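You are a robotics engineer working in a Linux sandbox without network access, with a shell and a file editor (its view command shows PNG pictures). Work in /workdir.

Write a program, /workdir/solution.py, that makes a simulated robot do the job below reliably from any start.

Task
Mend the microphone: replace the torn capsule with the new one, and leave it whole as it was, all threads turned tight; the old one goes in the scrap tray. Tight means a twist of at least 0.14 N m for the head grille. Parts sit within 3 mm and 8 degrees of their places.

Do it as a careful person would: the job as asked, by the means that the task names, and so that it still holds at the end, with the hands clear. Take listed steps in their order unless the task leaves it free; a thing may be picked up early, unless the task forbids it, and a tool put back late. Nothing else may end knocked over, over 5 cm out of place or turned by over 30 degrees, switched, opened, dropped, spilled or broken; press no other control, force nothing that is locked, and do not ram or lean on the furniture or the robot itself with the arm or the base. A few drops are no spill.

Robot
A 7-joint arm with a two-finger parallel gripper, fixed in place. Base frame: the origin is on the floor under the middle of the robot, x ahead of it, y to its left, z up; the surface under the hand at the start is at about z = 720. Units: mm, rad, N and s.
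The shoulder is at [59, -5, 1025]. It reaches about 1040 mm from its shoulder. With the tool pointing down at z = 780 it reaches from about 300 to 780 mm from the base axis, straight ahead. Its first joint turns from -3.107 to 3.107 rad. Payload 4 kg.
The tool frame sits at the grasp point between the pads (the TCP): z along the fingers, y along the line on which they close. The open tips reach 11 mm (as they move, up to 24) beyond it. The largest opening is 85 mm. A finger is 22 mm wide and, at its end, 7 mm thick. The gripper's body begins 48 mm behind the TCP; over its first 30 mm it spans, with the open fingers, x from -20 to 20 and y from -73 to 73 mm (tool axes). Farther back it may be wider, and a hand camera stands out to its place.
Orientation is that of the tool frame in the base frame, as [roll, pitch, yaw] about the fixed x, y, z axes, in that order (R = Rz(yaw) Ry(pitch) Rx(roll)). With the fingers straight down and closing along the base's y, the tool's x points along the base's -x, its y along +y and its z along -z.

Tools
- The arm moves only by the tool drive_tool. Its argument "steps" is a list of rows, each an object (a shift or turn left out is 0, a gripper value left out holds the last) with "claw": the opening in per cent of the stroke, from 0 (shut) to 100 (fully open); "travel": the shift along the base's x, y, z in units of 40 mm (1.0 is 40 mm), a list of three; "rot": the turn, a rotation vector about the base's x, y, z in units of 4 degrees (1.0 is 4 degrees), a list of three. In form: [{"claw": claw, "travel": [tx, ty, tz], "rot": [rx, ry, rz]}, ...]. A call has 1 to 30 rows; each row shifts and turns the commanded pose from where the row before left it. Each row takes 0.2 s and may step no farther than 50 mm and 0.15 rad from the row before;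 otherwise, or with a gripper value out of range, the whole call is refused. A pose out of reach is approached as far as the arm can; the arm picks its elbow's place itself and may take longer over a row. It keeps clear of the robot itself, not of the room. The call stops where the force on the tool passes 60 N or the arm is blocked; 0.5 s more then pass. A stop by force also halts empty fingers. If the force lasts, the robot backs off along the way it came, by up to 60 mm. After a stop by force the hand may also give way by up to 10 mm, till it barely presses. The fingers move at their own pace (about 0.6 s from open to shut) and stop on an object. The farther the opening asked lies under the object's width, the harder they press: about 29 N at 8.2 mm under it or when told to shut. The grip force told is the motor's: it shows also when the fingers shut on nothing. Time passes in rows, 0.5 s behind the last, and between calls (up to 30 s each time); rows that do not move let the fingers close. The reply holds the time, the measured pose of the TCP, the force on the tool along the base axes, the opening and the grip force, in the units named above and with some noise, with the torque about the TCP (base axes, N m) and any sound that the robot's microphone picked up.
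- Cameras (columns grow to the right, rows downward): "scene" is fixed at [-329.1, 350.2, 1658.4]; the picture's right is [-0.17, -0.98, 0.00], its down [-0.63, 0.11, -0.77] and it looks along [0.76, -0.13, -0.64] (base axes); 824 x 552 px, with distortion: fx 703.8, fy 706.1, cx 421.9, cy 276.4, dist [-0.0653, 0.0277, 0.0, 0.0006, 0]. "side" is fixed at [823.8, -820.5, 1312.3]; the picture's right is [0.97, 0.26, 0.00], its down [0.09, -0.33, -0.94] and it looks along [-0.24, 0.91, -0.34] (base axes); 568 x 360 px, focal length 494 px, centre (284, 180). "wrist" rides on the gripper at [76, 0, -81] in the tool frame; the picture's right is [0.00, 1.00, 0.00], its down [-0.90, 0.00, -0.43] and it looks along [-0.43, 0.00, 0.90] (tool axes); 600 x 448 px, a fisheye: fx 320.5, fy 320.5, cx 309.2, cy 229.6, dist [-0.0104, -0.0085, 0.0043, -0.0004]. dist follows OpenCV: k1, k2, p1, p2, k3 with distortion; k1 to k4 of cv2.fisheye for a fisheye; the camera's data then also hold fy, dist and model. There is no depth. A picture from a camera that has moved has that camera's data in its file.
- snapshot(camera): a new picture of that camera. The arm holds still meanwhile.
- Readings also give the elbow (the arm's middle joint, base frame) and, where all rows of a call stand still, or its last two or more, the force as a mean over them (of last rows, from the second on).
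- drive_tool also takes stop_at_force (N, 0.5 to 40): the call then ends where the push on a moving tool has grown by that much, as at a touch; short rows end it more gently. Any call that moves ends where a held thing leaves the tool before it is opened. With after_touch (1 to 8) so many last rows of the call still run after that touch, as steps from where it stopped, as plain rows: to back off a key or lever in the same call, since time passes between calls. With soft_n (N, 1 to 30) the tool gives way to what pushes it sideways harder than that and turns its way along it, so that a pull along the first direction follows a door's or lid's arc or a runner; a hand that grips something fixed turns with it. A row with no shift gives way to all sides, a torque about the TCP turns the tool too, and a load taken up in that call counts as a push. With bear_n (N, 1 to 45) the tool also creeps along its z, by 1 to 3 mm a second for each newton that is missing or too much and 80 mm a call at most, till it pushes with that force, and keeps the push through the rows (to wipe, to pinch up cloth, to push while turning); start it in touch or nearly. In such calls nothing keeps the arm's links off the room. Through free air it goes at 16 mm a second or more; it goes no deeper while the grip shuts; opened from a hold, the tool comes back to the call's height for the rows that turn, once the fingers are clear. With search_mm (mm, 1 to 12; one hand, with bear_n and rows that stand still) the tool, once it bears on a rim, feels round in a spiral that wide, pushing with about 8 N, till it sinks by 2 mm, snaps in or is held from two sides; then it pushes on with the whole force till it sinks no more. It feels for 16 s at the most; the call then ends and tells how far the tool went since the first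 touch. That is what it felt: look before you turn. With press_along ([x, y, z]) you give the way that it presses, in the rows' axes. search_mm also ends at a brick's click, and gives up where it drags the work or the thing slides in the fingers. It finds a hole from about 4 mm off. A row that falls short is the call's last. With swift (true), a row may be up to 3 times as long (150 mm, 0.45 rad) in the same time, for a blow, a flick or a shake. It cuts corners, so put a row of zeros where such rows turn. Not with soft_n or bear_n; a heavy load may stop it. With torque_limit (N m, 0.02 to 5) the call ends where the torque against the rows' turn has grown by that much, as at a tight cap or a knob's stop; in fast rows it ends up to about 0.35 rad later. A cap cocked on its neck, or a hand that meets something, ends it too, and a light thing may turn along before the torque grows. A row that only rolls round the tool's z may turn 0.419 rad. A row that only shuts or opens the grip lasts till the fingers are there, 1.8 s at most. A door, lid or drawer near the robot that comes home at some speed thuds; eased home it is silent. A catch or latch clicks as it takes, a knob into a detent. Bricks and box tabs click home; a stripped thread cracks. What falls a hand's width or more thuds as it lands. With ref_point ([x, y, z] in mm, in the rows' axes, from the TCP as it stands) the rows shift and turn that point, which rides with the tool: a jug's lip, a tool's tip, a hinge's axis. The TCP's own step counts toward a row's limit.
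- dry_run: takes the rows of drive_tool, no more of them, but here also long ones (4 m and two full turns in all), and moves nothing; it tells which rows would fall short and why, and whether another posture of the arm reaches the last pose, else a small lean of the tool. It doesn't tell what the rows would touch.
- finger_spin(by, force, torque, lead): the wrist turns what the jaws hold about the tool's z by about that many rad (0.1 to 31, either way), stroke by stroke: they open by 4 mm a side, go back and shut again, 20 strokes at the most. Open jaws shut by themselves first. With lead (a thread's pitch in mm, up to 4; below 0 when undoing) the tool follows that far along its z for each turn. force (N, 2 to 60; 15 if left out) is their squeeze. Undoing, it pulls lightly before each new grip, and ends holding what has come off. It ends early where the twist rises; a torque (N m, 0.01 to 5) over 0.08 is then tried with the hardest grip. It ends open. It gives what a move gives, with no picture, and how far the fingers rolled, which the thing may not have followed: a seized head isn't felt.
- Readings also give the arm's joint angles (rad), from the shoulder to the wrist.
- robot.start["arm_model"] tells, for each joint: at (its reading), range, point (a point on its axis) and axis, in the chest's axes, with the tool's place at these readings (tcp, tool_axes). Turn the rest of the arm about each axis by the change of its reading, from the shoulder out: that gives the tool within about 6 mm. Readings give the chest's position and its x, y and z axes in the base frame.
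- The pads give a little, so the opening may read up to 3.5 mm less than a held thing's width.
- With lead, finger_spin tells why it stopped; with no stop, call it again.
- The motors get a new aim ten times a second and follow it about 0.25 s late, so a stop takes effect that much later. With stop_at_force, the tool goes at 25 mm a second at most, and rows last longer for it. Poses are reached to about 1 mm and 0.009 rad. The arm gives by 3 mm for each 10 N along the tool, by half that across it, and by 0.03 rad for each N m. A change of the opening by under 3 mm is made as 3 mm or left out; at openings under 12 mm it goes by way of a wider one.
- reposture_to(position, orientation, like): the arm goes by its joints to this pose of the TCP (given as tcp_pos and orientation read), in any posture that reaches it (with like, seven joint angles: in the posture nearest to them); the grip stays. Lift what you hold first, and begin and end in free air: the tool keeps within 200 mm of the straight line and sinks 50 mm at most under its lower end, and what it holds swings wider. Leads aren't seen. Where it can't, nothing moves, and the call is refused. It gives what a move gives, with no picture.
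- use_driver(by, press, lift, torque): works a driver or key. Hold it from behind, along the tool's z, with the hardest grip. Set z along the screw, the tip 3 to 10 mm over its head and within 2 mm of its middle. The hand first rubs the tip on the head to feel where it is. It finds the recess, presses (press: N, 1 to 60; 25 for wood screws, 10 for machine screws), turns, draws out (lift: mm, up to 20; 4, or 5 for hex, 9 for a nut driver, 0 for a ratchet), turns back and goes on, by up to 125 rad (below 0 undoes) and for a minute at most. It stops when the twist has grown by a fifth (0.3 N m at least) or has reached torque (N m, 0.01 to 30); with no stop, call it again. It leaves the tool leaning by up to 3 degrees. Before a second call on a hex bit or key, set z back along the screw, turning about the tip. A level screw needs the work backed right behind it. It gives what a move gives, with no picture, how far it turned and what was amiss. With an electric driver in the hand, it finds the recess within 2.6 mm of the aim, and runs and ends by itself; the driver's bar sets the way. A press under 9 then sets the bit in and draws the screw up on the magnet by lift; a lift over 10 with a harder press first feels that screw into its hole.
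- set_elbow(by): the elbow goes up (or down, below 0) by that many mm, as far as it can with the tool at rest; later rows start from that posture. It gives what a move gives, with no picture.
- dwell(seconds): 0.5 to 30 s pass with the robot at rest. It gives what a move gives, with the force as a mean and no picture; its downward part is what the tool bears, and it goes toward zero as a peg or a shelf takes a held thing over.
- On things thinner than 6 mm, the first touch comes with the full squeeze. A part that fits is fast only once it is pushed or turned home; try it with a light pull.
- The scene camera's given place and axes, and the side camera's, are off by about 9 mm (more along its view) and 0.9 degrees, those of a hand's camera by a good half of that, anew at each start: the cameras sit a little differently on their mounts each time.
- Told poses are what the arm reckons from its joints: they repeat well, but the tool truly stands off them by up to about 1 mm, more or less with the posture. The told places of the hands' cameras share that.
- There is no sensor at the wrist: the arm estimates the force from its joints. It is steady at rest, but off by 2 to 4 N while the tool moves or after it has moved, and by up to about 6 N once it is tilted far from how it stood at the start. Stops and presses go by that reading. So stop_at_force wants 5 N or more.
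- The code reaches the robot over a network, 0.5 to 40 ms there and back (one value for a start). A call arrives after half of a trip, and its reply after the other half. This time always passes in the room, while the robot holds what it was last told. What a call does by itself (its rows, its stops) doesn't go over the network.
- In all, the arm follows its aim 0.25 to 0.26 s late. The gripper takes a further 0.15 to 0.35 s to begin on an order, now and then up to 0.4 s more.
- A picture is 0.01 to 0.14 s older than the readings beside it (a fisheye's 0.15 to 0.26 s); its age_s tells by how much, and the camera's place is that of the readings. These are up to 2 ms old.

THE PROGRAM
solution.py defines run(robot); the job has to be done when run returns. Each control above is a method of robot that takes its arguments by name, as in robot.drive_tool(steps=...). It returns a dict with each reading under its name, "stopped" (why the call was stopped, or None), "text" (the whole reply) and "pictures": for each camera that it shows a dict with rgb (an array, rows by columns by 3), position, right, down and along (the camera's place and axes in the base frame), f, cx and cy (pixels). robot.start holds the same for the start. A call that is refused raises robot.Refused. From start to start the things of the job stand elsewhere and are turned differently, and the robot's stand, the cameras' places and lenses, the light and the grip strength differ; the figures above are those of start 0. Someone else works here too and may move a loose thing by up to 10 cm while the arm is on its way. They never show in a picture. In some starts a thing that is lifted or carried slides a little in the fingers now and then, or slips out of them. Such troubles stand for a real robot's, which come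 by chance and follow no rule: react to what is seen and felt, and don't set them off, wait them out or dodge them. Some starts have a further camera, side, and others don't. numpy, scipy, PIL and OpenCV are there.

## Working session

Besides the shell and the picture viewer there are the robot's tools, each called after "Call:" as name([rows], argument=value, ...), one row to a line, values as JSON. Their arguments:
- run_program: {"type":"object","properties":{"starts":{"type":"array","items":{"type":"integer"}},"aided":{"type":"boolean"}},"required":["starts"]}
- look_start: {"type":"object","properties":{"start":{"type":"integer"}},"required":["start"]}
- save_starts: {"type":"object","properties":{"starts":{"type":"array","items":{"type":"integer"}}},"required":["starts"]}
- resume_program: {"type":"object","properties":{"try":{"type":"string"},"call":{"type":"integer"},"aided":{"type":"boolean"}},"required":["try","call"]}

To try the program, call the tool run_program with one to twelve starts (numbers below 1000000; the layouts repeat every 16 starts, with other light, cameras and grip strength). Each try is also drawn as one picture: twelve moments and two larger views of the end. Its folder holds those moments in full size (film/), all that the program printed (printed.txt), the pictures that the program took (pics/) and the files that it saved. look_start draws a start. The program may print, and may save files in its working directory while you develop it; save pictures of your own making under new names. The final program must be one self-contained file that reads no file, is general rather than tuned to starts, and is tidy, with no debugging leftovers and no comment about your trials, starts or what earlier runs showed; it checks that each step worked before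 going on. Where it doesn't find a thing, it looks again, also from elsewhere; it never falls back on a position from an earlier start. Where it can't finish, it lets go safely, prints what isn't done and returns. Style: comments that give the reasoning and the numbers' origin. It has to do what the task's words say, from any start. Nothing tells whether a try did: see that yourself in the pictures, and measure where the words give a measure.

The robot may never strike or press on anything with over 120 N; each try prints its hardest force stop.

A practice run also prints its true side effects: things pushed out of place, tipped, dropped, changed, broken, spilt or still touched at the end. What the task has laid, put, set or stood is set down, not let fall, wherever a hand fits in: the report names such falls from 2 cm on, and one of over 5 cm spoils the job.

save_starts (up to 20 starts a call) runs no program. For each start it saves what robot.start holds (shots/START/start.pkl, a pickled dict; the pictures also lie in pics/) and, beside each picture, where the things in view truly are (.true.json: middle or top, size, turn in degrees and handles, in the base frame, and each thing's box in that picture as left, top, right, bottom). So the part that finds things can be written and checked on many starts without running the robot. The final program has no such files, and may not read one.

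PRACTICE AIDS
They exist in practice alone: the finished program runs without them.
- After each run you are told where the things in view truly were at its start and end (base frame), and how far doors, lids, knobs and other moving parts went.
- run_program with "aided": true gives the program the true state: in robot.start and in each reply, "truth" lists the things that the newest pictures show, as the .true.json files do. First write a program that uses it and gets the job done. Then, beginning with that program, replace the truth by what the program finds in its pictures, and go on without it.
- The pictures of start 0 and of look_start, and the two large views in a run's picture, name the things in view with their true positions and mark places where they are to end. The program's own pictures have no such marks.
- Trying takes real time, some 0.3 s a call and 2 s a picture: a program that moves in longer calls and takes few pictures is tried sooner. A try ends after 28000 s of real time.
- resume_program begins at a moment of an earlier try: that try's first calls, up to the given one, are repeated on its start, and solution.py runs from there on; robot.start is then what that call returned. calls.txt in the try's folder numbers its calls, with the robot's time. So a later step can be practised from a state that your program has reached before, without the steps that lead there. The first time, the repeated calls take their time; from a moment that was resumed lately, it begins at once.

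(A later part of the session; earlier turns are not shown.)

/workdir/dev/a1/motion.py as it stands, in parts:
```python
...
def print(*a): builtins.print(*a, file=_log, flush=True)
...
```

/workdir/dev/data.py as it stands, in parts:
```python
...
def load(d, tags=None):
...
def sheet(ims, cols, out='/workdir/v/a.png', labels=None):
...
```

```bash
cd /workdir && cat dev/b/v0.py dev/b/common.py dev/data.py; cat dev/b/t9.py
```

```text
import cv2
import numpy as np
from scipy.optimize import least_squares
from scipy.spatial.transform import Rotation

BOARD_Z = 732.
BOARD_BLUE = 1.56

def rot(v): return Rotation.from_rotvec(v).as_matrix()
def pose(p=(0, 0, 0), R=np.eye(3)):
    T = np.eye(4); T[:3, :3], T[:3, 3] = R, p
    return T
def small(x): return pose(x[:3], rot(x[3:6]))
def standing(x, z=BOARD_Z): return pose([x[0], x[1], z], rot([0, 0, x[2] if len(x) > 2 else 0.]))
def apply(T, P): return P @ T[:3, :3].T + T[:3, 3]
def ring(r, z, n=48):
    a = np.arange(n) * 2 * np.pi / n
    return np.c_[r * np.cos(a), r * np.sin(a), np.full(n, z)]
def lathe(*profile): return np.vstack([ring(r, z) for r, z in profile])
def box(w, d, *levels): return np.array([[x * w / 2, y * d / 2, z] for x in (-1, 1) for y in (-1, 1) for z in levels], float)

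class View:
    def __init__(self, pic):
        self.pic = pic
        self.told = np.linalg.inv(pose(pic['position'], np.c_[pic['right'], pic['down'], pic['along']]))
        self.rgb = cv2.GaussianBlur(pic['rgb'].astype(np.float32), (0, 0), 0.7)
        r, g, b = cv2.split(self.rgb)
        board = (g > 1.03 * r) & (b > 1.03 * g) & (b > 60)
        neutral = np.median(b[board] / r[board].clip(1)) / BOARD_BLUE if board.sum() > 2000 else 0.88
        self.ratio = neutral * BOARD_BLUE
        blue = b - neutral * r
        self.blue = blue / (np.median(blue[board]) if board.sum() > 2000 else 45.)
        self.hue = blue / (b + 6) / (1 - 1 / BOARD_BLUE)
    def project(self, P):
        pic = self.pic
        k = pic.get('dist', np.zeros(5))
        side = np.hypot(P[..., 0], P[..., 1]) + 1e-9
        if pic.get('model') == 'fisheye':
            t = np.arctan2(side, P[..., 2]); t = np.minimum(t, 1.5)
            out = t * (1 + k[0] * t**2 + k[1] * t**4 + k[2] * t**6 + k[3] * t**8)
        else:
            t = np.minimum(side / np.maximum(P[..., 2], 1e-6), 2.)
            out = t * (1 + k[0] * t**2 + k[1] * t**4)
        return P[..., :2] * (out / side)[..., None] * [pic['f'], pic.get('fy', pic['f'])] + [pic['cx'], pic['cy']]
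    def sample(self, image, uv):
        uv = uv.astype(np.float32)
        return cv2.remap(image, uv[..., 0], uv[..., 1], cv2.INTER_LINEAR, borderValue=(np.nan,) * 4)

def outline(view, T, parts, spacing=3.):
    top = getattr(parts, 'top', 1e9)
    eye = np.linalg.inv(T)[:3, 3]
    flat = lambda P: ((P - eye)[:, :2] / np.maximum(eye[2] - P[:, 2:], 1.)).astype(np.float32)
    hulls = [V[cv2.convexHull(flat(V), returnPoints=False)[:, 0]] for V in parts]
    points, tangents = [], []
    for H in hulls:
        loop = np.vstack([H, H[:1]])
        run = np.r_[0, np.cumsum(np.linalg.norm(np.diff(view.project(apply(T, loop)), axis=0), axis=1) + 1e-6)]
        s = np.arange(spacing / 2, run[-1], spacing)
        i = np.searchsorted(run, s) - 1
        d = loop[i + 1] - loop[i]
        P = loop[i] + d * ((s - run[i]) / (run[i + 1] - run[i]))[:, None]
        free = P[:, 2] < top
        for other in hulls:
            if other is not H:
                a = flat(other); e = np.roll(a, -1, 0) - a; q = flat(P)[:, None] - a
                free &= ((e[:, 0] * q[..., 1] - e[:, 1] * q[..., 0]) < 0).any(1)
        points.append(P[free]); tangents.append(d[free] / np.linalg.norm(d[free], axis=1, keepdims=True))
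    P, D = np.vstack(points), np.vstack(tangents)
    uv = view.project(apply(T, P))
    t = view.project(apply(T, P + 0.1 * D)) - uv
    n = np.c_[-t[:, 1], t[:, 0]] / (np.linalg.norm(t, axis=1, keepdims=True) + 1e-9)
    return P, uv, n

def match(view, uv, n, reach, side=1):
    s = np.arange(-reach - 3, reach + 3.1, 0.5)
    line = uv[:, None] + side * n[:, None] * s[:, None]
    if side:
        blue, hue = view.sample(view.blue, line), view.sample(view.hue, line)
        g = (blue[:, 8:-4] - blue[:, 4:-8]); gate = hue[:, 12:] > 0.6
    s = s[6:-6]
    g = np.nan_to_num(g)
    peak = np.zeros_like(gate); peak[:, 1:-1] = (g[:, 1:-1] >= g[:, :-2]) & (g[:, 1:-1] > g[:, 2:])
    score = np.where(peak & gate, np.minimum(g, 0.5) * (1 - 0.6 * (s / reach)**2), 0)
    i = np.clip(score.argmax(1), 1, len(s) - 2); k = np.arange(len(uv))
    ok = score[k, i] > 0.08
    bend = np.minimum(g[k, i - 1] - 2 * g[k, i] + g[k, i + 1], -1e-6)
    off = s[i] + 0.25 * (g[k, i - 1] - g[k, i + 1]) / bend
    return side * off, ok

def fit(model, x0, spread, reaches=(10, 5, 3, 2.5), dbg=None):
    x0 = np.array(x0, float); x = x0; spread = np.array(spread, float)
    for reach in reaches:
        seen = []; total = 0
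        for view, T, parts, side in model(x):
            P, uv, n = outline(view, T, parts)
            off, ok = match(view, uv, n, reach, side)
            seen.append((P[ok], (uv + n * off[:, None])[ok], n[ok])); total += len(P)
        def errors(x):
            return np.concatenate([((m[0].project(apply(m[1], P)) - q) * n).sum(1) for m, (P, q, n) in zip(model(x), seen)])
        scale = reach / 5
        def res(u):
            e = errors(x0 + u * spread) / scale
            return np.r_[np.sign(e) * np.sqrt(np.log1p(e * e)) * 0.5, u]
        x = x0 + spread * least_squares(res, (x - x0) / spread, diff_step=None, max_nfev=12).x
    e = errors(x)
    if dbg is not None: dbg.update(seen=seen, e=e)
    return x, (np.abs(e) < 1).sum() / max(total, 1)

class Shape(list):
    def __init__(s, parts, top=1e9): super().__init__(parts); s.top = top
import sys,time,warnings,pickle; sys.path.insert(0,'/workdir/dev'); warnings.simplefilter('ignore')
from data import *
from v0 import *
np.set_printoptions(precision=2,suppress=True,linewidth=200)
def calib(d):
    f=d+'/cal.pkl'
    if os.path.exists(f): return pickle.load(open(f,'rb'))
    V=load(d,['survey']); W=[View(v['pic']) for v in V]
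    b=V[1]['T']['board']
    x0=np.r_[np.zeros(6),b['centre'][:2],np.radians(b['yaw'])]
    model=lambda x:[(w, small(x)@w.told@standing(x[6:9]),[box(509.5,309.5,0)],-1) for w in W]
    dbg={}
    x,s=fit(model,x0,[5,5,5,.01,.01,.01,10,10,.03],(16,8,4,2.5,2.5),dbg)
    pickle.dump((x,s,np.median(abs(dbg['e']))),open(f,'wb')); return calib(d)
def views(d,tags=None):
    x=calib(d)[0]; V=load(d,tags)
    for v in V:
        v['w']=View(v['pic']); v['C']=small(x)@v['w'].told
    return V
def draw(v,items,crop=None,k=3,dbg=None):
    im=cv2.resize(v['pic']['rgb'],None,fx=k,fy=k,interpolation=cv2.INTER_CUBIC)
    for T,parts in items:
        P,uv,n=outline(v['w'],T,parts)
        for u in uv: cv2.circle(im,tuple(np.round((u+.5)*k-.5).astype(int)),1,(0,255,0),-1)
    if dbg is not None:
        for u in dbg[1]: cv2.circle(im,tuple(np.round((u+.5)*k-.5).astype(int)),1,(255,0,255),-1)
    if crop:
        if crop is True: crop=(*(uv.mean(0)-75).astype(int),150,150)
        x,y,w,h=[int(max(c,0))*k for c in crop]; im=im[y:y+h,x:x+w]
    return im
def full(pat='runs/02[0-9]_*'): return [d for d in runs(pat) if 'DONE' in open(d+('/log.txt' if os.path.exists(d+'/log.txt') else '/printed.txt')).read()]
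import json,glob,os
import numpy as np
from PIL import Image
from scipy.spatial.transform import Rotation
SHORT = {'capsule': 'new', 'torn capsule': 'torn', 'pop screen': 'screen', 'head grille': 'grille', 'announcer microphone': 'mic', 'scrap tray': 'tray', 'blue work board': 'board'}
def runs(pat='runs/02[0-9]_*'):
    return [d for d in sorted(glob.glob('/workdir/'+pat)) if os.path.exists(d+'/views.json')]
def load(d, tags=None):
    out=[]
    files=sorted((f[:-4] for f in glob.glob(d+'/pics/*.png') if not os.path.basename(f).startswith('000_')),key=lambda f:int(os.path.basename(f).split('_')[0]))
    for v,f in zip(json.load(open(d+'/views.json')),files):
        if tags and v['tag'] not in tags: continue
        if not os.path.exists(f+'.png'): continue
        c=json.load(open(f+'.json'))
        c={k:(np.array(x) if isinstance(x,list) else x) for k,x in c.items()}
        c['rgb']=np.array(Image.open(f+'.png').convert('RGB'))
        v['pic']=c; v['file']=f+'.png'; v['p']=np.array(v['p']); v['R']=Rotation.from_euler('xyz',v['o']).as_matrix()
        v['T']={SHORT[t['name']]:t for t in v.get('truth',[]) if t['name'] in SHORT and 'centre' in t}
        out.append(v)
    return out
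def sheet(ims, cols, out='/workdir/v/a.png', labels=None):
    import cv2
    h=max(i.shape[0] for i in ims); w=max(i.shape[1] for i in ims)
    M=np.zeros((h*((len(ims)+cols-1)//cols),w*cols,3),np.uint8)
    for k,i in enumerate(ims):
        i=np.ascontiguousarray(i if i.ndim==3 else np.dstack([i]*3)).astype(np.uint8)
        if labels: cv2.putText(i,labels[k],(3,12),0,0.4,(0,255,0),1)
        M[k//cols*h:k//cols*h+i.shape[0],k%cols*w:k%cols*w+i.shape[1]]=i
    Image.fromarray(M).save(out)
from shapefit import *
H=pickle.load(open('H.pkl','rb'))
place=lambda y,v:v['C']@pose(v['p'],v['R'])@pose(y[:3])@v['rel']
ims=[]
for n,mk,t0,st in (('grille',lambda t:Shape([lathe((t[0],0),(t[1],t[2])),lathe((t[3],5),(t[3],60))],30),[27.2,27.2,15,26.7],[1,1,2,1]),('screen',lambda t:Shape([lathe((t[0],0),(t[1],51))],15),[21,21],[1,.3])):
    G=[([h[n][1]],place,[0,0,0],[.3,.3,.5]) for h in H]
    th,Y=shape_fit(G,mk,t0,st,5); sh=mk(th)
    for k in (1,2):
        O=[]
        for h in H:
            v=h[n][k]; dbg={}
            y,s=fit(lambda y:[(v['w'],place(y,v),sh,1)],[0,0,0],[3,1,3],(8,4,2.5,2.5),dbg); O.append(np.r_[y,s])
            if len(O) in (3,9,14) and k==1: ims.append(draw(v,[(place(y,v),sh)],(200,170,220,150),3,(0,dbg['seen'][0][1])))
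        O=np.array(O); print(n,k,O.mean(0),O.std(0)); print(O[:,0]); print(O[:,2])
sheet(ims,3)
```

```bash
cd /workdir && cat dev/b/shapefit.py dev/b/t8.py; cat runs/025_start18/log.txt | cut -c1-220; ls runs/025_start18 runs/025_start18/pics | head -80
```

```text
from common import *
from scipy.spatial import cKDTree
def shape_fit(groups, make, th0, sth, iters=4, side=1, reach0=4):
    """groups: list of (views, place(y,v)->T, y0, spread). make(th)->parts. Edge points are matched, then distance to the dense outline is minimised."""
    th=np.array(th0,float); Y=[np.array(g[2],float) for g in groups]
    for it in range(iters):
        A=[];b=[]; nt=len(th); ny=sum(len(y) for y in Y); o=nt; reach=reach0 if it<2 else 2.5
        for gi,(V,place,y0,sp) in enumerate(groups):
            y=Y[gi]
            for v in V:
                P,uv,n=outline(v['w'],place(y,v),make(th)); off,ok=match(v['w'],uv,n,reach,side)
                if ok.sum()<5: continue
                q=(uv+n*off[:,None])[ok]
                def dist(th,y):
                    P,u,m=outline(v['w'],place(y,v),make(th),0.7); i=cKDTree(u).query(q)[1]; return ((u[i]-q)*m[i]).sum(1)
                e=dist(th,y); J=np.zeros((len(e),nt+ny))
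                for k in range(nt): J[:,k]=(dist(th+np.eye(nt)[k]*.2,y)-e)/.2
                for k in range(len(y)): h=sp[k]*.03; J[:,o+k]=(dist(th,y+np.eye(len(y))[k]*h)-e)/h
                w=1/np.sqrt(1+(e/.6)**2); A.append(J*w[:,None]); b.append(e*w)
            o+=len(y)
        e=np.concatenate(b)
        sig=np.r_[sth,np.concatenate([g[3] for g in groups])]
        cur=np.r_[th-th0,np.concatenate([y-g[2] for y,g in zip(Y,groups)])]
        dx=np.linalg.lstsq(np.vstack(A+[np.diag(1/sig)]),-np.r_[e,cur/sig],rcond=None)[0]
        th=th+dx[:nt]; o=nt
        for gi in range(len(Y)): Y[gi]=Y[gi]+dx[o:o+len(Y[gi])]; o+=len(Y[gi])
        print(it,th,'med',np.median(abs(e)).round(3),len(e))
    return th,Y
from shapefit import *
BASE=[lathe((69.8,0),(69.8,11))]
def held(d):
    V=views(d); tags=[v['tag'] for v in V]; out={}
    gi=[i for i,t in enumerate(tags) if t=='gripped']
    for n,i in zip(('grille','screen'),gi):
        v=V[i]; m,s=fit(lambda y:[(v['w'],v['C']@standing(y),BASE,1)],v['T']['mic']['centre'][:2],[3,3],(5,3,2.5))
        j=tags.index('set',i); 
        foot=850.3 if n=='screen' else v['p'][2]-(V[j]['p'][2]-732)
        out[n]=(np.linalg.inv(pose(v['p'],v['R']))@standing(m,foot),V[i+2],V[i+3])
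    return out
H=[held(d) for d in full()]
for h in H:
    for n in h:
        for v in h[n][1:]: v['rel']=h[n][0]
pickle.dump(H,open('H.pkl','wb'))
   1 repost     t14 [631.0, 176.0, 1050.2] e [0. 0. 0.] h 2.30 F [-1.1 -1.6  1.1] Mz -0.06 g 85.2 q3 0.26 q7 2.09  
  14 at grille  t31 [708.9, 199.9, 887.1] e [-0.1 -0.1 -0.9] h -1.70 F [ 0.5 -1.2 -1. ] Mz 0.0 g 76.0 q3 0.67 q7 -1.80  
  16 grip       t33 [709.1, 199.9, 887.6] e [ 0.1 -0.1 -0.4] h -1.70 F [ 0.8 -1.5 -0.7] Mz 0.05 g 54.0 q3 0.67 q7 -1.80  
  18 turned     t40 [709.0, 200.6, 888.5] e [ 0.   0.6 -0.5] h 2.30 F [-1.8  1.6  3.5] Mz -0.13 g 54.0 q3 0.08 q7 2.03  
  23 grip       t52 [709.0, 199.5, 889.3] e [ 0.  -0.5  0.3] h -1.70 F [ 2.1 -1.1  0.7] Mz -0.19 g 53.2 q3 0.71 q7 -1.78  
  25 turned     t59 [708.8, 200.9, 890.4] e [-0.2  0.9  0.5] h 2.30 F [-0.8  0.3  4.1] Mz -0.15 g 52.8 q3 0.09 q7 2.03  
  33 grip       t74 [709.3, 199.7, 890.3] e [ 0.3 -0.3  0.4] h -1.69 F [-2.5 -1.8  1.1] Mz -0.04 g 54.4 q3 0.70 q7 -1.79  
  35 turned     t81 [708.4, 200.7, 891.3] e [-0.6  0.7  0.4] h 2.31 F [-1.4  1.3  3.8] Mz -0.18 g 54.4 q3 0.08 q7 2.04  
  39 grip       t92 [709.1, 199.7, 890.4] e [ 0.1 -0.3 -0.5] h -1.69 F [-2.4 -0.9 -0.1] Mz -0.24 g 53.5 q3 0.70 q7 -1.78  
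  41 turned     t99 [708.8, 200.5, 891.4] e [-0.2  0.5 -0.4] h 2.30 F [-2.2  0.2  4. ] Mz -0.14 g 53.5 q3 0.08 q7 2.03  
  46 grip       t111 [709.1, 199.7, 892.2] e [ 0.1 -0.3  0.4] h -1.71 F [ 0.8 -2.  -0.6] Mz -0.04 g 53.2 q3 0.69 q7 -1.80  
  48 turned     t118 [708.5, 200.0, 892.9] e [-0.5  0.   0.1] h 2.30 F [-1.3 -1.4  1.2] Mz -0.3 g 53.2 q3 0.08 q7 2.03  
  53 grip       t130 [709.0, 199.7, 893.1] e [ 0.  -0.3  0.3] h -1.70 F [-1.6 -1.  -0.1] Mz -0.03 g 54.4 q3 0.71 q7 -1.78  
  55 turned     t137 [708.9, 200.2, 893.2] e [-0.1  0.2 -0.5] h 2.29 F [-1.5 -2.   0.8] Mz 0.03 g 54.4 q3 0.09 q7 2.03  
  56 pull       t139 [709.1, 199.6, 902.1] e [ 0.1 -0.4 -0.6] h 2.29 F [-1.3 -1.6  0.3] Mz -0.09 g 54.4 q3 0.09 q7 2.03  
     in hand gripped grille [-0.4 -0.6 14.1] tilt 0 yaw-h 121 gap 54.4
     in hand carry grille [-0.3 -0.1 14.4] tilt 1 yaw-h 121 gap 54.4
     in hand carry grille [-0.   0.3 14.4] tilt 0 yaw-h 120 gap 54.4
     in hand carry grille [ 0.4  0.2 14.3] tilt 0 yaw-h 120 gap 54.4
     in hand before_set grille [-0.7  0.  14.2] tilt 0 yaw-h 120 gap 54.4
  66 STOP       t150 [543.5, 188.8, 782.2] e [ 0.5 -0.8 12.2] h -0.78 F [ 0.6 -1.4  1.2] Mz -0.01 g 54.4 q3 0.64 q7 -0.65 stopped in row 5: the force on the tool changed by as much as was asked; the commanded pose now li
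  66 set        t150 [543.5, 188.8, 782.2] e [0. 0. 0.] h -0.78 F [ 0.6 -1.4  1.2] Mz -0.01 g 54.4 q3 0.64 q7 -0.65 stopped in row 5: the force on the tool changed by as much as was asked; the commanded pose now lies on 
     in hand set grille [-0.5  0.2 13.2] tilt 0 yaw-h 120 gap 54.4
  79 grip screen t168 [708.8, 199.8, 886.1] e [-0.2 -0.2  0.1] h 0.78 F [-0.6 -1.6  0.2] Mz -0.01 g 42.4 q3 0.38 q7 0.61  
     in hand gripped screen [0.3 0.  9.1] tilt 0 yaw-h -90 gap 42.4
     in hand carry screen [-0.1  0.1  9.3] tilt 0 yaw-h -90 gap 42.4
     in hand carry screen [0.8 0.1 9.2] tilt 0 yaw-h -90 gap 42.4
     in hand carry screen [ 0.4 -0.5  9.4] tilt 0 yaw-h -90 gap 42.4
     in hand before_set screen [-0.4  0.2  9.6] tilt 0 yaw-h -90 gap 42.4
  89 STOP       t177 [645.5, 65.8, 767.8] e [-0.1 -0.1 11.8] h -0.79 F [ 0.5 -0.6  0.4] Mz 0.12 g 42.4 q3 0.60 q7 -0.51 stopped in row 7: the force on the tool changed by as much as was asked; the commanded pose now lies
  89 set        t177 [645.5, 65.8, 767.8] e [0. 0. 0.] h -0.79 F [ 0.5 -0.6  0.4] Mz 0.12 g 42.4 q3 0.60 q7 -0.51 stopped in row 7: the force on the tool changed by as much as was asked; the commanded pose now lies on th
     in hand set screen [-0.5  0.2  8.8] tilt 0 yaw-h -90 gap 42.4
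 101 grip torn  t194 [708.9, 200.1, 889.6] e [-0.1  0.1  0.6] h 0.79 F [-0.5 -1.1  1.3] Mz 0.06 g 31.6 q3 0.42 q7 0.62  
     in hand gripped torn [ 0.   0.1 16.6] tilt 0 yaw-h -90 gap 31.6
 103 pulled     t196 [708.8, 200.2, 902.6] e [-0.2  0.2 -0.4] h 0.79 F [-1.2 -0.6  0.8] Mz -0.18 g 31.6 q3 0.42 q7 0.61  
     in hand carry torn [-0.4 -0.1 15.9] tilt 0 yaw-h -90 gap 31.6
     in hand carry torn [-0.3  0.2 16.5] tilt 0 yaw-h -90 gap 31.6
     in hand carry torn [ 0.4  0.2 15.8] tilt 0 yaw-h -90 gap 31.6
     in hand before_set torn [ 0.2  0.3 16.3] tilt 0 yaw-h -90 gap 31.6
 112 STOP       t205 [610.4, 363.7, 774.8] e [ 0.4  0.7 11.8] h -0.78 F [-2.2 -1.   1.9] Mz -0.18 g 31.6 q3 0.64 q7 -1.06 stopped in row 7: the force on the tool changed by as much as was asked; the commanded pose now li
 112 set        t205 [610.4, 363.7, 774.8] e [0. 0. 0.] h -0.78 F [-2.2 -1.   1.9] Mz -0.18 g 31.6 q3 0.64 q7 -1.06 stopped in row 7: the force on the tool changed by as much as was asked; the commanded pose now lies on 
     in hand set torn [ 1.   0.1 15.8] tilt 0 yaw-h -90 gap 31.6
 129 grip new   t224 [793.5, 73.4, 778.0] e [-0.5  0.4  1. ] h 0.79 F [ 0.8 -1.8  0.1] Mz -0.05 g 31.6 q3 0.39 q7 0.82  
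     in hand gripped new [-2.1 -0.2 16.9] tilt 0 yaw-h -90 gap 31.6
     in hand lifted new [-2.2  0.1 17.2] tilt 0 yaw-h -90 gap 31.6
     in hand carry new [-1.8  0.3 16.6] tilt 4 yaw-h -90 gap 31.6
     in hand carry new [-1.2 -0.2 16.6] tilt 0 yaw-h -90 gap 31.6
     in hand over_socket new [-1.3 -0.2 16.2] tilt 1 yaw-h -91 gap 31.6
 142 STOP       t237 [709.3, 199.7, 891.4] e [ 0.3 -0.3  7.4] h 0.78 F [-3.  -1.6 10.4] Mz -0.18 g 31.6 q3 0.41 q7 0.67 stopped in row 13: the force on the tool changed by as much as was asked; the commanded pose now lie
 142 insert     t237 [709.3, 199.7, 891.4] e [0. 0. 0.] h 0.78 F [-3.  -1.6 10.4] Mz -0.18 g 31.6 q3 0.41 q7 0.67 stopped in row 13: the force on the tool changed by as much as was asked; the commanded pose now lies on t
     in hand inserted new [-1.4 -0.5 16.3] tilt 0 yaw-h -91 gap 31.6
      {'name': 'capsule', 'centre': [709.0, 200.0, 875.0], 'size': [32.0, 12.0, 46.0], 'yaw': -46.0, 'tilt': 0, 'foot_top_z': [852.0, 898.0]}
 148 STOP       t244 [709.5, 200.3, 921.0] e [ 0.5  0.3 16. ] h 0.79 F [ 0.  -1.7  0.8] Mz -0.11 g 0.0 q3 0.28 q7 0.57 stopped in row 10: the force on the tool changed by as much as was asked; the commanded pose now lies
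 148 touch      t244 [709.5, 200.3, 921.0] e [0. 0. 0.] h 0.79 F [ 0.  -1.7  0.8] Mz -0.11 g 0.0 q3 0.28 q7 0.57 stopped in row 10: the force on the tool changed by as much as was asked; the commanded pose now lies on th
 149 press      t246 [709.7, 200.4, 921.0] e [0.2 0.1 1.5] h 0.79 F [-0.6 -1.8  2.8] Mz 0.09 g 0.0 q3 0.28 q7 0.56  
 150 press      t247 [709.9, 200.5, 920.9] e [0.4 0.2 2.9] h 0.79 F [-1.2 -2.   3.9] Mz 0.1 g 0.0 q3 0.28 q7 0.56  
 151 press      t248 [709.9, 200.5, 920.8] e [0.4 0.2 4.3] h 0.79 F [-2.  -1.3  5.6] Mz 0.07 g 0.0 q3 0.28 q7 0.56  
 152 press      t249 [709.7, 200.3, 920.7] e [0.2 0.  5.7] h 0.79 F [-1.8 -0.5  6.9] Mz 0.01 g 0.0 q3 0.28 q7 0.57  
 153 press      t250 [709.7, 200.3, 920.7] e [0.2 0.  7.2] h 0.79 F [-1.7 -0.4  9.6] Mz -0.12 g 0.0 q3 0.28 q7 0.57  
 154 press      t251 [710.0, 200.4, 920.7] e [0.5 0.1 8.7] h 0.79 F [-2.9 -1.4 11.4] Mz -0.14 g 0.0 q3 0.28 q7 0.56  
 155 press      t252 [709.8, 200.3, 920.6] e [ 0.3  0.  10.1] h 0.79 F [-1.4 -1.  12.5] Mz -0.14 g 0.0 q3 0.28 q7 0.57  
 156 press      t253 [709.8, 200.3, 920.6] e [ 0.3  0.  11.6] h 0.79 F [-1.6 -2.  15.4] Mz -0.1 g 0.0 q3 0.28 q7 0.57  
 157 press      t254 [709.8, 200.3, 920.6] e [ 0.3  0.  13.1] h 0.79 F [-1.7 -2.  16.8] Mz -0.1 g 0.0 q3 0.28 q7 0.57  
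 158 press      t255 [710.2, 200.3, 920.5] e [ 0.7  0.  14.5] h 0.79 F [-2.2 -3.1 19.5] Mz -0.29 g 0.0 q3 0.28 q7 0.57  
 159 press      t257 [710.3, 200.2, 920.4] e [ 0.8 -0.1 15.9] h 0.79 F [-2.5 -3.2 20.8] Mz -0.28 g 0.0 q3 0.28 q7 0.57  
 160 press      t258 [709.9, 200.2, 919.7] e [ 0.4 -0.1 16.7] h 0.79 F [-5.3 -3.8 22.1] Mz 0.02 g 0.0 q3 0.27 q7 0.57  
      {'name': 'capsule', 'centre': [709.0, 200.0, 873.0], 'size': [32.0, 12.0, 46.0], 'yaw': -45.0, 'tilt': 0, 'foot_top_z': [851.0, 896.0]}
     MOVED screen [645.0, 66.0, 758.0] -135.0 -> [676.0, 8.0, 758.0] -135.0 0
 174 grip screen t276 [676.4, 8.4, 767.4] e [ 0.4  0.4 -0.6] h -0.79 F [-0.5 -2.4 -0. ] Mz 0.0 g 42.4 q3 0.52 q7 -0.49  
     in hand gripped screen [-0.   0.5  8.4] tilt 0 yaw-h -90 gap 42.4
     in hand carry screen [ 0.3 -0.   8.6] tilt 0 yaw-h -90 gap 42.4
     in hand carry screen [-0.1  0.   8.5] tilt 0 yaw-h -90 gap 42.4
     in hand carry screen [-0.   0.4  8.8] tilt 0 yaw-h -90 gap 42.4
 182 STOP       t287 [709.4, 200.3, 886.8] e [0.4 0.3 6.8] h 0.79 F [-0.7  0.1  1.3] Mz 0.02 g 42.4 q3 0.28 q7 0.58 stopped in row 25: the force on the tool changed by as much as was asked; the commanded pose now lies on
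 182 screen on  t287 [709.4, 200.3, 886.8] e [0. 0. 0.] h 0.79 F [-0.7  0.1  1.3] Mz 0.02 g 42.4 q3 0.28 q7 0.58 stopped in row 25: the force on the tool changed by as much as was asked; the commanded pose now lies on th
     in hand screen_on screen [0.2 0.7 8.8] tilt 0 yaw-h -90 gap 42.4
      {'name': 'pop screen', 'centre': [710.0, 200.0, 878.0], 'size': [42.0, 42.0, 53.0], 'yaw': -45.0, 'tilt': 0, 'foot_top_z': [851.0, 904.0]}
 187 STOP       t295 [709.1, 199.8, 928.2] e [ 0.1 -0.2 18.2] h 0.78 F [-2.4 -0.7  1.1] Mz 0.04 g 0.0 q3 0.28 q7 0.56 stopped in row 9: the force on the tool changed by as much as was asked; the commanded pose now lies o
 187 touch      t295 [709.1, 199.8, 928.2] e [0. 0. 0.] h 0.78 F [-2.4 -0.7  1.1] Mz 0.04 g 0.0 q3 0.28 q7 0.56 stopped in row 9: the force on the tool changed by as much as was asked; the commanded pose now lies on the 
 188 press      t296 [709.1, 199.8, 928.1] e [0.  0.  1.4] h 0.79 F [-2.6 -0.8  3.2] Mz 0.02 g 0.0 q3 0.28 q7 0.56  
 189 press      t297 [709.1, 199.7, 928.1] e [ 0.  -0.1  2.9] h 0.79 F [-2.7 -0.9  4.4] Mz 0.02 g 0.0 q3 0.28 q7 0.56  
 190 press      t298 [709.3, 199.7, 927.9] e [ 0.2 -0.1  4.2] h 0.79 F [-3.2 -1.1  6.7] Mz 0.04 g 0.0 q3 0.28 q7 0.56  
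 191 press      t299 [709.4, 199.7, 927.9] e [ 0.3 -0.1  5.7] h 0.79 F [-3.6 -1.2  7.9] Mz 0.04 g 0.0 q3 0.28 q7 0.56  
 192 press      t300 [709.5, 199.7, 927.8] e [ 0.4 -0.1  7.1] h 0.79 F [-3.8 -1.4  9. ] Mz 0.03 g 0.0 q3 0.28 q7 0.56  
 193 press      t301 [710.2, 199.4, 927.4] e [ 1.1 -0.4  8.2] h 0.79 F [-3.9 -1.7 11. ] Mz 0.03 g 0.0 q3 0.28 q7 0.56  
 194 press      t302 [709.4, 199.7, 927.0] e [ 0.3 -0.1  9.3] h 0.79 F [-5.5 -3.  11.7] Mz -0.06 g 0.0 q3 0.28 q7 0.56  
 195 press      t304 [709.4, 199.7, 926.9] e [ 0.3 -0.1 10.7] h 0.79 F [-5.5 -2.7 13.7] Mz -0.08 g 0.0 q3 0.28 q7 0.56  
 196 press      t305 [709.4, 199.7, 926.9] e [ 0.3 -0.1 12.2] h 0.79 F [-5.8 -2.8 14.9] Mz -0.06 g 0.0 q3 0.28 q7 0.56  
 197 press      t306 [709.5, 199.7, 926.9] e [ 0.4 -0.1 13.7] h 0.79 F [-6.4 -3.  17.4] Mz -0.06 g 0.0 q3 0.28 q7 0.56  
 198 press      t307 [709.5, 199.7, 926.9] e [ 0.4 -0.1 15.2] h 0.79 F [-6.7 -3.  18.6] Mz -0.07 g 0.0 q3 0.28 q7 0.56  
      {'name': 'pop screen', 'centre': [709.0, 200.0, 877.0], 'size': [42.0, 42.0, 53.0], 'yaw': -45.0, 'tilt': 0, 'foot_top_z': [850.0, 903.0]}
 207 grip grille t320 [543.4, 188.7, 782.1] e [ 0.4 -0.3  0.1] h -0.79 F [-0.3 -0.4  1.6] Mz -0.07 g 54.4 q3 0.53 q7 -0.74  
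     in hand gripped grille [-0.5  0.  14.1] tilt 0 yaw-h 120 gap 54.4
     in hand carry grille [ 0.3 -0.  13.6] tilt 0 yaw-h 120 gap 54.4
     in hand carry grille [-0.3  0.6 13.2] tilt 0 yaw-h 120 gap 54.4
     in hand carry grille [ 0.2 -0.3 13.5] tilt 1 yaw-h 121 gap 54.4
 215 STOP       t335 [709.1, 200.5, 892.8] e [0.1 0.5 7.8] h 2.30 F [ 0.2 -0.9  0.8] Mz -0.01 g 54.4 q3 -0.05 q7 1.99 stopped in row 28: the force on the tool changed by as much as was asked; the commanded pose now lies 
 215 grille on  t335 [709.1, 200.5, 892.8] e [0. 0. 0.] h 2.30 F [ 0.2 -0.9  0.8] Mz -0.01 g 54.4 q3 -0.05 q7 1.99 stopped in row 28: the force on the tool changed by as much as was asked; the commanded pose now lies on 
     in hand grille_on grille [-0.3 -0.5 13.8] tilt 0 yaw-h 120 gap 54.4
      {'name': 'head grille', 'centre': [709.0, 200.0, 879.0], 'size': [55.0, 55.0, 73.0], 'yaw': -108.0, 'tilt': 0, 'foot_top_z': [843.0, 916.0]}
 218 cw         t342 [709.3, 200.3, 891.8] e [0.3 0.3 2. ] h -1.71 F [ 0.2 -2.6  4.8] Mz -0.1 g 54.4 q3 0.57 q7 -1.84  
 223 grip       t355 [709.3, 200.3, 890.6] e [0.3 0.3 0.8] h 2.30 F [0.6 0.7 2.3] Mz -0.22 g 53.2 q3 -0.08 q7 1.98  
 225 cw         t362 [709.2, 200.1, 889.6] e [0.2 0.1 0.7] h -1.70 F [ 2.6 -0.5  0.6] Mz -0.11 g 53.2 q3 0.56 q7 -1.83  
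 231 grip       t376 [709.1, 200.3, 889.1] e [0.1 0.3 0.2] h 2.30 F [-2.  -0.7  0.2] Mz -0.17 g 54.0 q3 -0.09 q7 1.98  
 233 cw         t384 [709.3, 199.9, 888.0] e [ 0.3 -0.1  0.1] h -1.70 F [-0.6 -1.9 -1.3] Mz 0.03 g 54.0 q3 0.54 q7 -1.83  
 238 grip       t396 [709.4, 199.9, 887.9] e [ 0.4 -0.1 -0. ] h 2.31 F [ 1.4 -0.6  2.8] Mz -0.05 g 54.4 q3 -0.10 q7 1.98  
 240 cw         t404 [709.1, 200.2, 886.9] e [ 0.1  0.2 -0.1] h -1.70 F [2.2 0.8 1. ] Mz 0.13 g 54.4 q3 0.53 q7 -1.83  
 244 grip       t415 [709.1, 200.0, 887.8] e [0.1 0.  0.8] h 2.30 F [-0.8 -1.9  0.5] Mz -0.14 g 52.8 q3 -0.12 q7 1.97  
 246 STOP       t430 [709.5, 199.7, 887.4] e [ 0.5 -0.3  1.1] h -0.57 F [ 1.  -1.1  2. ] Mz -0.13 g 52.8 q3 0.36 q7 -0.75 stopped in row 30: the torque grew by the amount asked; the commanded pose is now the measured one
 246 cw         t430 [709.5, 199.7, 887.4] e [0. 0. 0.] h -0.57 F [ 1.  -1.1  2. ] Mz -0.13 g 52.8 q3 0.36 q7 -0.75 stopped in row 30: the torque grew by the amount asked; the commanded pose is now the measured one 
total 18.88101909274265
      {'name': 'head grille', 'centre': [709.0, 200.0, 875.0], 'size': [55.0, 55.0, 73.0], 'yaw': -107.0, 'tilt': 0, 'foot_top_z': [838.0, 911.0]} {'name': 'announcer microphone', 'centre': [709.0, 200.0, 795.0], 'size':
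DONE
runs/025_start18:
cal.pkl
calls.txt
film
film.png
log.txt
pics
printed.txt
solution.py
views.json

runs/025_start18/pics:
000_scene.json
000_scene.png
000_side.json
000_side.png
000_wrist.json
000_wrist.png
004_wrist.json
004_wrist.png
006_wrist.json
006_wrist.png
009_wrist.json
009_wrist.png
011_wrist.json
011_wrist.png
013_wrist.json
013_wrist.png
018_wrist.json
018_wrist.png
073_wrist.json
073_wrist.png
075_wrist.json
075_wrist.png
078_wrist.json
078_wrist.png
080_wrist.json
080_wrist.png
082_wrist.json
082_wrist.png
084_wrist.json
084_wrist.png
087_wrist.json
087_wrist.png
093_wrist.json
093_wrist.png
099_wrist.json
099_wrist.png
101_wrist.json
101_wrist.png
104_wrist.json
104_wrist.png
106_wrist.json
106_wrist.png
108_wrist.json
108_wrist.png
110_wrist.json
110_wrist.png
113_wrist.json
113_wrist.png
117_wrist.json
117_wrist.png
119_wrist.json
119_wrist.png
124_wrist.json
124_wrist.png
127_wrist.json
127_wrist.png
129_wrist.json
129_wrist.png
132_wrist.json
132_wrist.png
134_wrist.json
134_wrist.png
136_wrist.json
136_wrist.png
139_wrist.json
139_wrist.png
142_wrist.json
142_wrist.png
```

View /workdir/start0/pics/000_scene.png

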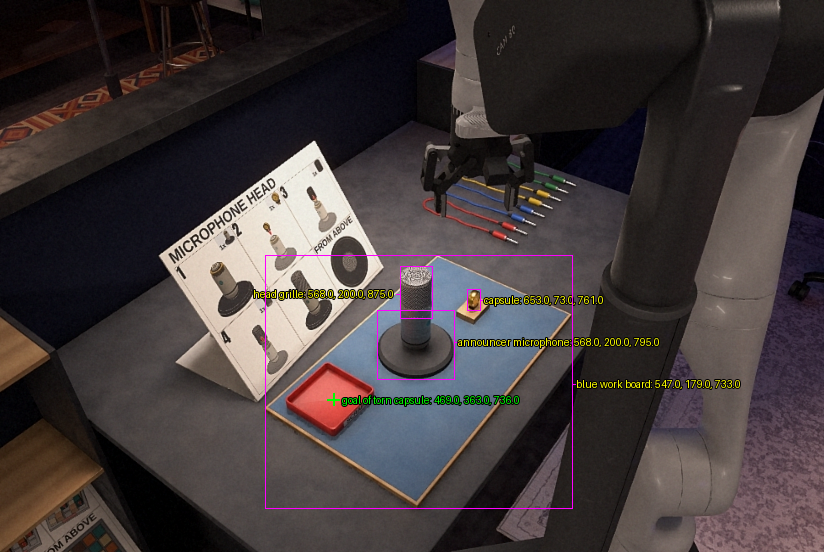

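```bash
cd /workdir/dev/b && cat > u1.py <<'E'
from common import *
d='/workdir/runs/025_start18'
V=load(d)
print([ (i,v['tag']) for i,v in enumerate(V)])
want=['survey','hover_grille','gripped','hover_screen','hover_torn_side','hover_torn','socket_side','socket','hover_new_high','hover_new','over_socket','in_tray']
ims=[];lab=[]
for t in want:
    v=[v for v in V if v['tag']==t][0]
    ims.append(cv2.resize(v['pic']['rgb'],None,fx=.75,fy=.75,interpolation=cv2.INTER_AREA)); lab.append(t)
sheet(ims,4,labels=lab)
E
python u1.py
```

```text
[(0, 'survey'), (1, 'survey'), (2, 'survey'), (3, 'survey'), (4, 'hover_grille'), (5, 'at_grille'), (6, 'gripped'), (7, 'carry'), (8, 'carry'), (9, 'carry'), (10, 'before_set'), (11, 'set'), (12, 'parked_grille'), (13, 'hover_screen'), (14, 'gripped'), (15, 'carry'), (16, 'carry'), (17, 'carry'), (18, 'before_set'), (19, 'set'), (20, 'parked_screen'), (21, 'hover_torn_side'), (22, 'hover_torn'), (23, 'gripped'), (24, 'carry'), (25, 'carry'), (26, 'carry'), (27, 'before_set'), (28, 'set'), (29, 'in_tray'), (30, 'socket_side'), (31, 'socket'), (32, 'hover_new_high'), (33, 'hover_new'), (34, 'gripped'), (35, 'lifted'), (36, 'carry'), (37, 'carry'), (38, 'over_socket'), (39, 'inserted'), (40, 'over_new'), (41, 'pressed'), (42, 'high_screen'), (43, 'hover_parked_screen'), (44, 'hover_parked_screen'), (45, 'gripped'), (46, 'carry'), (47, 'carry'), (48, 'carry'), (49, 'screen_on'), (50, 'pressed_screen'), (51, 'high_grille'), (52, 'hover_parked_grille'), (53, 'gripped'), (54, 'carry'), (55, 'carry'), (56, 'carry'), (57, 'grille_on'), (58, 'tight'), (59, 'end'), (60, 'end')]
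```

View /workdir/v/a.png

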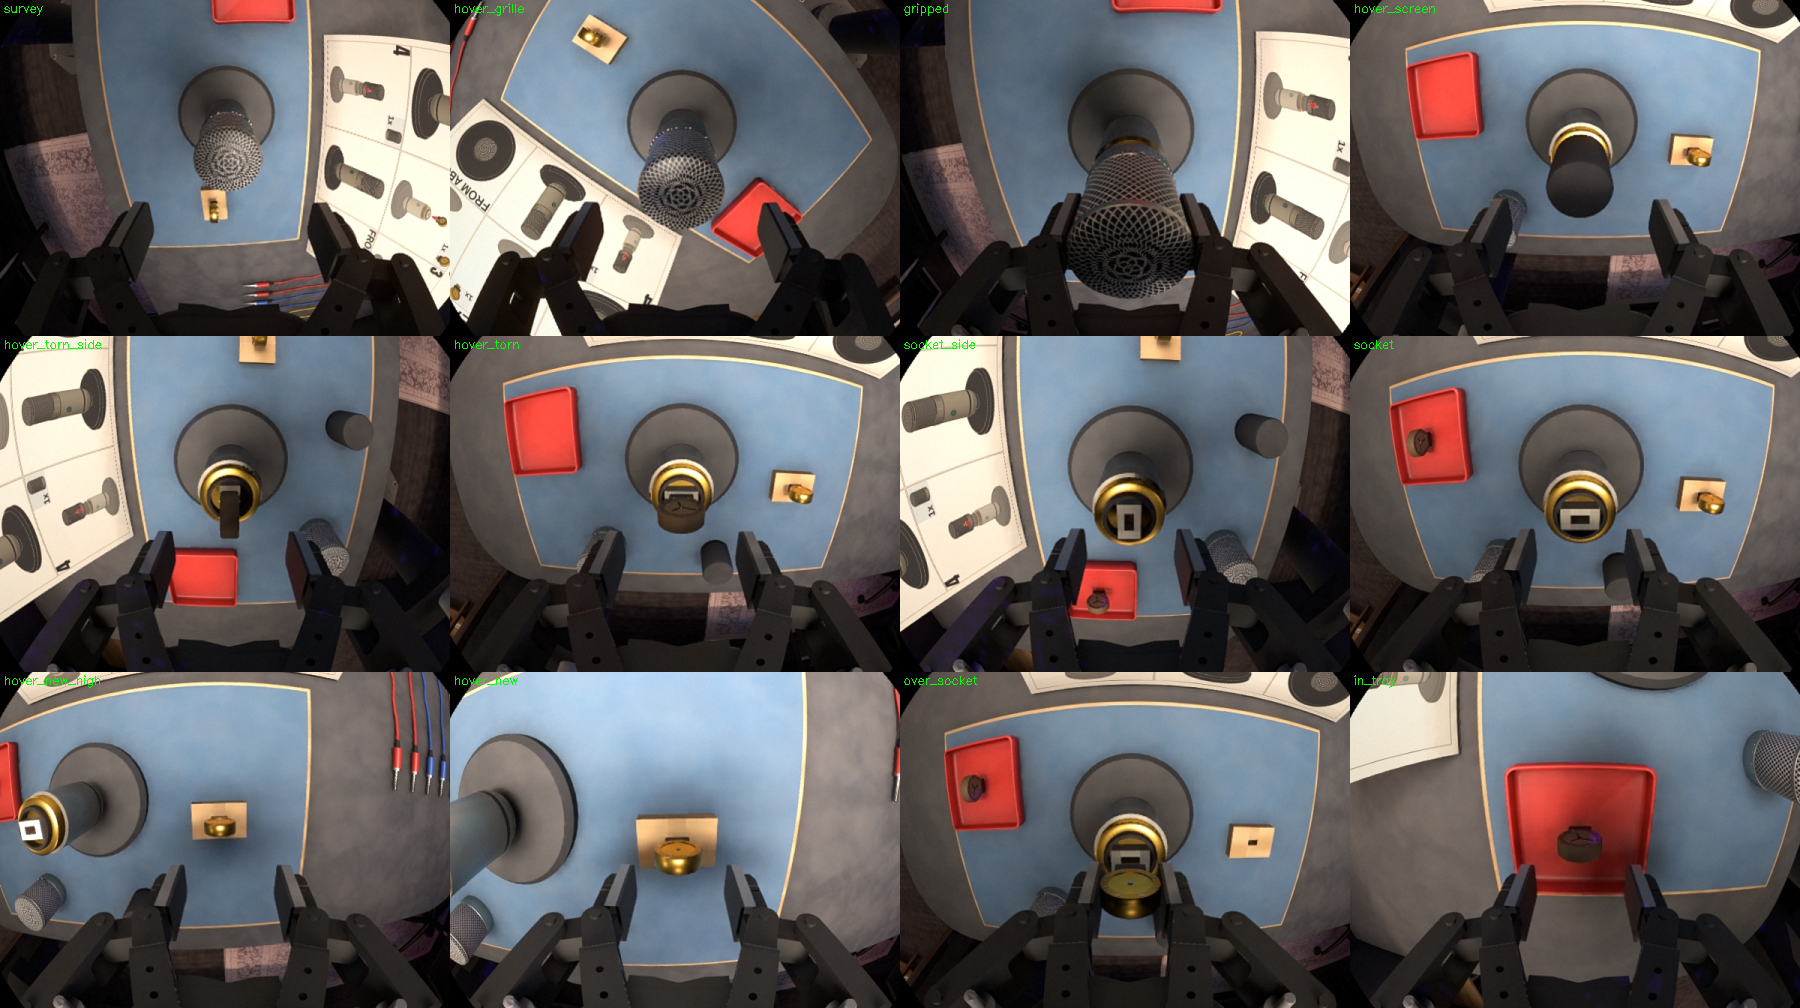

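```bash
cd /workdir/dev/b && grep -H "in hand over_socket" ../../runs/02*/log.txt | awk '{print $1,$0}' | cut -c1-0,1-200 2>/dev/null | head -0; for d in ../../runs/02[3-5]*; do echo -n "$(basename $d) "; grep "in hand over_socket" $d/log.txt | tail -1 | cut -c25-; echo; done | grep -v '^$'; grep -l FAIL ../../runs/02[3-5]*/log.txt
```

```text
023_start2  new [-1.1 -0.3 16. ] tilt 0 yaw-h -90 gap 31.7
023_start4  new [-0.  -0.2 15.4] tilt 0 yaw-h -90 gap 31.6
023_start5  new [ 0.1  0.  15.8] tilt 1 yaw-h -89 gap 31.6
023_start7  new [-0.1  0.4 16.4] tilt 0 yaw-h -90 gap 31.6
023_start8  new [-0.   0.2 15.7] tilt 0 yaw-h -90 gap 31.5
023_start9  new [-0.2  0.2 15.3] tilt 1 yaw-h -90 gap 31.7
024_start10 
024_start11  new [-0.2  0.2 16.3] tilt 1 yaw-h -90 gap 31.7
024_start12  new [-0.3  0.1 15.6] tilt 1 yaw-h -91 gap 31.6
024_start13  new [-0.4 -0.2 15.9] tilt 0 yaw-h -90 gap 31.6
024_start14  new [-1.2  0.5 15.7] tilt 0 yaw-h -90 gap 31.6
024_start15  new [-0.6  0.8 16.3] tilt 0 yaw-h -90 gap 31.7
024_start16  new [-0.1  0.1 15.3] tilt 0 yaw-h -90 gap 31.6
024_start17  new [ 0.   0.2 14.6] tilt 0 yaw-h -90 gap 31.6
025_start10  new [-0.1 -1.3 15.8] tilt 6 yaw-h -90 gap 31.5
025_start18  new [-1.3 -0.2 16.2] tilt 1 yaw-h -91 gap 31.6
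025_start19  new [-0.6  0.6 16.9] tilt 0 yaw-h -90 gap 31.6
025_start20  new [ 0.1  0.2 15.6] tilt 0 yaw-h -90 gap 31.5
025_start21  new [-1. -2. 15.] tilt 8 yaw-h -90 gap 31.4
025_start22  new [-0.2  0.1 15.4] tilt 0 yaw-h -90 gap 31.6
025_start23  new [-0.5  0.3 15.6] tilt 0 yaw-h -90 gap 31.7
025_start24  new [-0.4  0.7 16.7] tilt 0 yaw-h -90 gap 31.5
025_start25  new [ 1.  -0.5 14.8] tilt 6 yaw-h -90 gap 31.6
025_start26  new [-0.8  0.4 15.8] tilt 0 yaw-h -90 gap 31.6
025_start27  new [-0.5 -0.1 16.2] tilt 0 yaw-h -90 gap 31.7
025_start28  new [ 0.4  0.7 15.8] tilt 0 yaw-h -90 gap 31.7
../../runs/024_start10/log.txt
../../runs/024_start12/log.txt
../../runs/025_start10/log.txt
../../runs/025_start21/log.txt
../../runs/025_start25/log.txt
```

```bash
cd /workdir/dev/b && cat > u2.py <<'E'
from common import *
ims=[];lab=[]
for n in ('025_start18','025_start21','025_start25'):
    V=load('/workdir/runs/'+n); tags=[v['tag'] for v in V]; i=tags.index('lifted')
    for v in V[i-1:i+4]:
        im=v['pic']['rgb'][170:340,235:385]; im=(255*(im/255.)**0.7).astype(np.uint8)
        ims.append(cv2.resize(im,None,fx=2.2,fy=2.2,interpolation=cv2.INTER_CUBIC)); lab.append(n[4:]+' '+v['tag']+' t%d'%v['T']['new']['tilt'])
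sheet(ims,5,labels=lab)
E
python u2.py; for n in 10 21 25; do grep -A8 "grip new" ../../runs/025_start$n/log.txt | cut -c1-130; done
```

```text
 130 grip new   t217 [758.6, 37.7, 777.4] e [-0.4 -0.3  0.4] h 0.78 F [ 0.3 -1.1  0.8] Mz 0.02 g 31.5 q3 0.43 q7 0.87  
     in hand gripped new [-0.2 -0.7 16.4] tilt 0 yaw-h -90 gap 31.5
     in hand lifted new [-0.3  0.3 16.5] tilt 0 yaw-h -90 gap 31.5
     in hand carry new [-0.1  0.2 16.1] tilt 2 yaw-h -90 gap 31.5
     in hand carry new [ 0.1 -0.9 15.8] tilt 6 yaw-h -90 gap 31.5
     in hand over_socket new [-0.1 -1.3 15.8] tilt 6 yaw-h -90 gap 31.5
 140 STOP       t226 [674.2, 165.1, 896.0] e [ 0.2  0.1 12. ] h 0.78 F [-0.7  1.2  2.3] Mz 0.05 g 31.5 q3 0.45 q7 0.71 stopped in 
 140 insert     t226 [674.2, 165.1, 896.0] e [0. 0. 0.] h 0.78 F [-0.7  1.2  2.3] Mz 0.05 g 31.5 q3 0.45 q7 0.71 stopped in row 9:
     in hand inserted new [-0.3 -1.5 16. ] tilt 6 yaw-h -90 gap 31.5
 132 grip new   t227 [463.7, -460.0, 777.4] e [0.7 0.  0.4] h 0.01 F [1.5 0.8 2.9] Mz -0.11 g 31.7 q3 0.02 q7 0.87  
     in hand gripped new [-0.7 -1.  16.4] tilt 0 yaw-h -90 gap 31.7
     in hand lifted new [-0.7 -0.6 15.7] tilt 0 yaw-h -90 gap 31.7
     in hand carry new [-0.5 -1.2 14.9] tilt 8 yaw-h -90 gap 31.4
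     in hand carry new [-0.9 -1.6 15.4] tilt 8 yaw-h -90 gap 31.4
     in hand over_socket new [-0.9 -2.3 15.3] tilt 8 yaw-h -90 gap 31.4
     in hand over_socket new [-1. -2. 15.] tilt 8 yaw-h -90 gap 31.4
 145 STOP       t239 [493.8, -311.9, 895.5] e [-0.2  0.1 11.5] h -0.00 F [ 0.1 -0.3  2.6] Mz 0.02 g 31.4 q3 0.02 q7 0.63 stopped i
 145 insert     t239 [493.8, -311.9, 895.5] e [0. 0. 0.] h -0.00 F [ 0.1 -0.3  2.6] Mz 0.02 g 31.4 q3 0.02 q7 0.63 stopped in row 
 131 grip new   t221 [722.4, 213.7, 777.0] e [-0.6 -0.3  0. ] h 0.78 F [-0.4 -0.5  0.9] Mz 0.04 g 31.6 q3 0.29 q7 0.58  
     in hand gripped new [ 0.6  0.2 16. ] tilt 0 yaw-h -90 gap 31.6
     in hand lifted new [ 1.  -0.4 15.9] tilt 0 yaw-h -90 gap 31.6
     in hand carry new [ 1.5  0.  15.6] tilt 1 yaw-h -90 gap 31.6
     in hand carry new [ 1.3 -0.9 14.9] tilt 6 yaw-h -90 gap 31.6
     in hand over_socket new [ 1.  -0.5 14.8] tilt 6 yaw-h -90 gap 31.6
 142 STOP       t231 [637.9, 341.9, 895.9] e [-0.1 -0.1 11.9] h 0.78 F [-0.5 -0.8  0.5] Mz 0.16 g 31.6 q3 0.32 q7 0.35 stopped in 
 142 insert     t231 [637.9, 341.9, 895.9] e [0. 0. 0.] h 0.78 F [-0.5 -0.8  0.5] Mz 0.16 g 31.6 q3 0.32 q7 0.35 stopped in row 10
     in hand inserted new [ 0.9 -0.8 14.9] tilt 6 yaw-h -90 gap 31.6
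```

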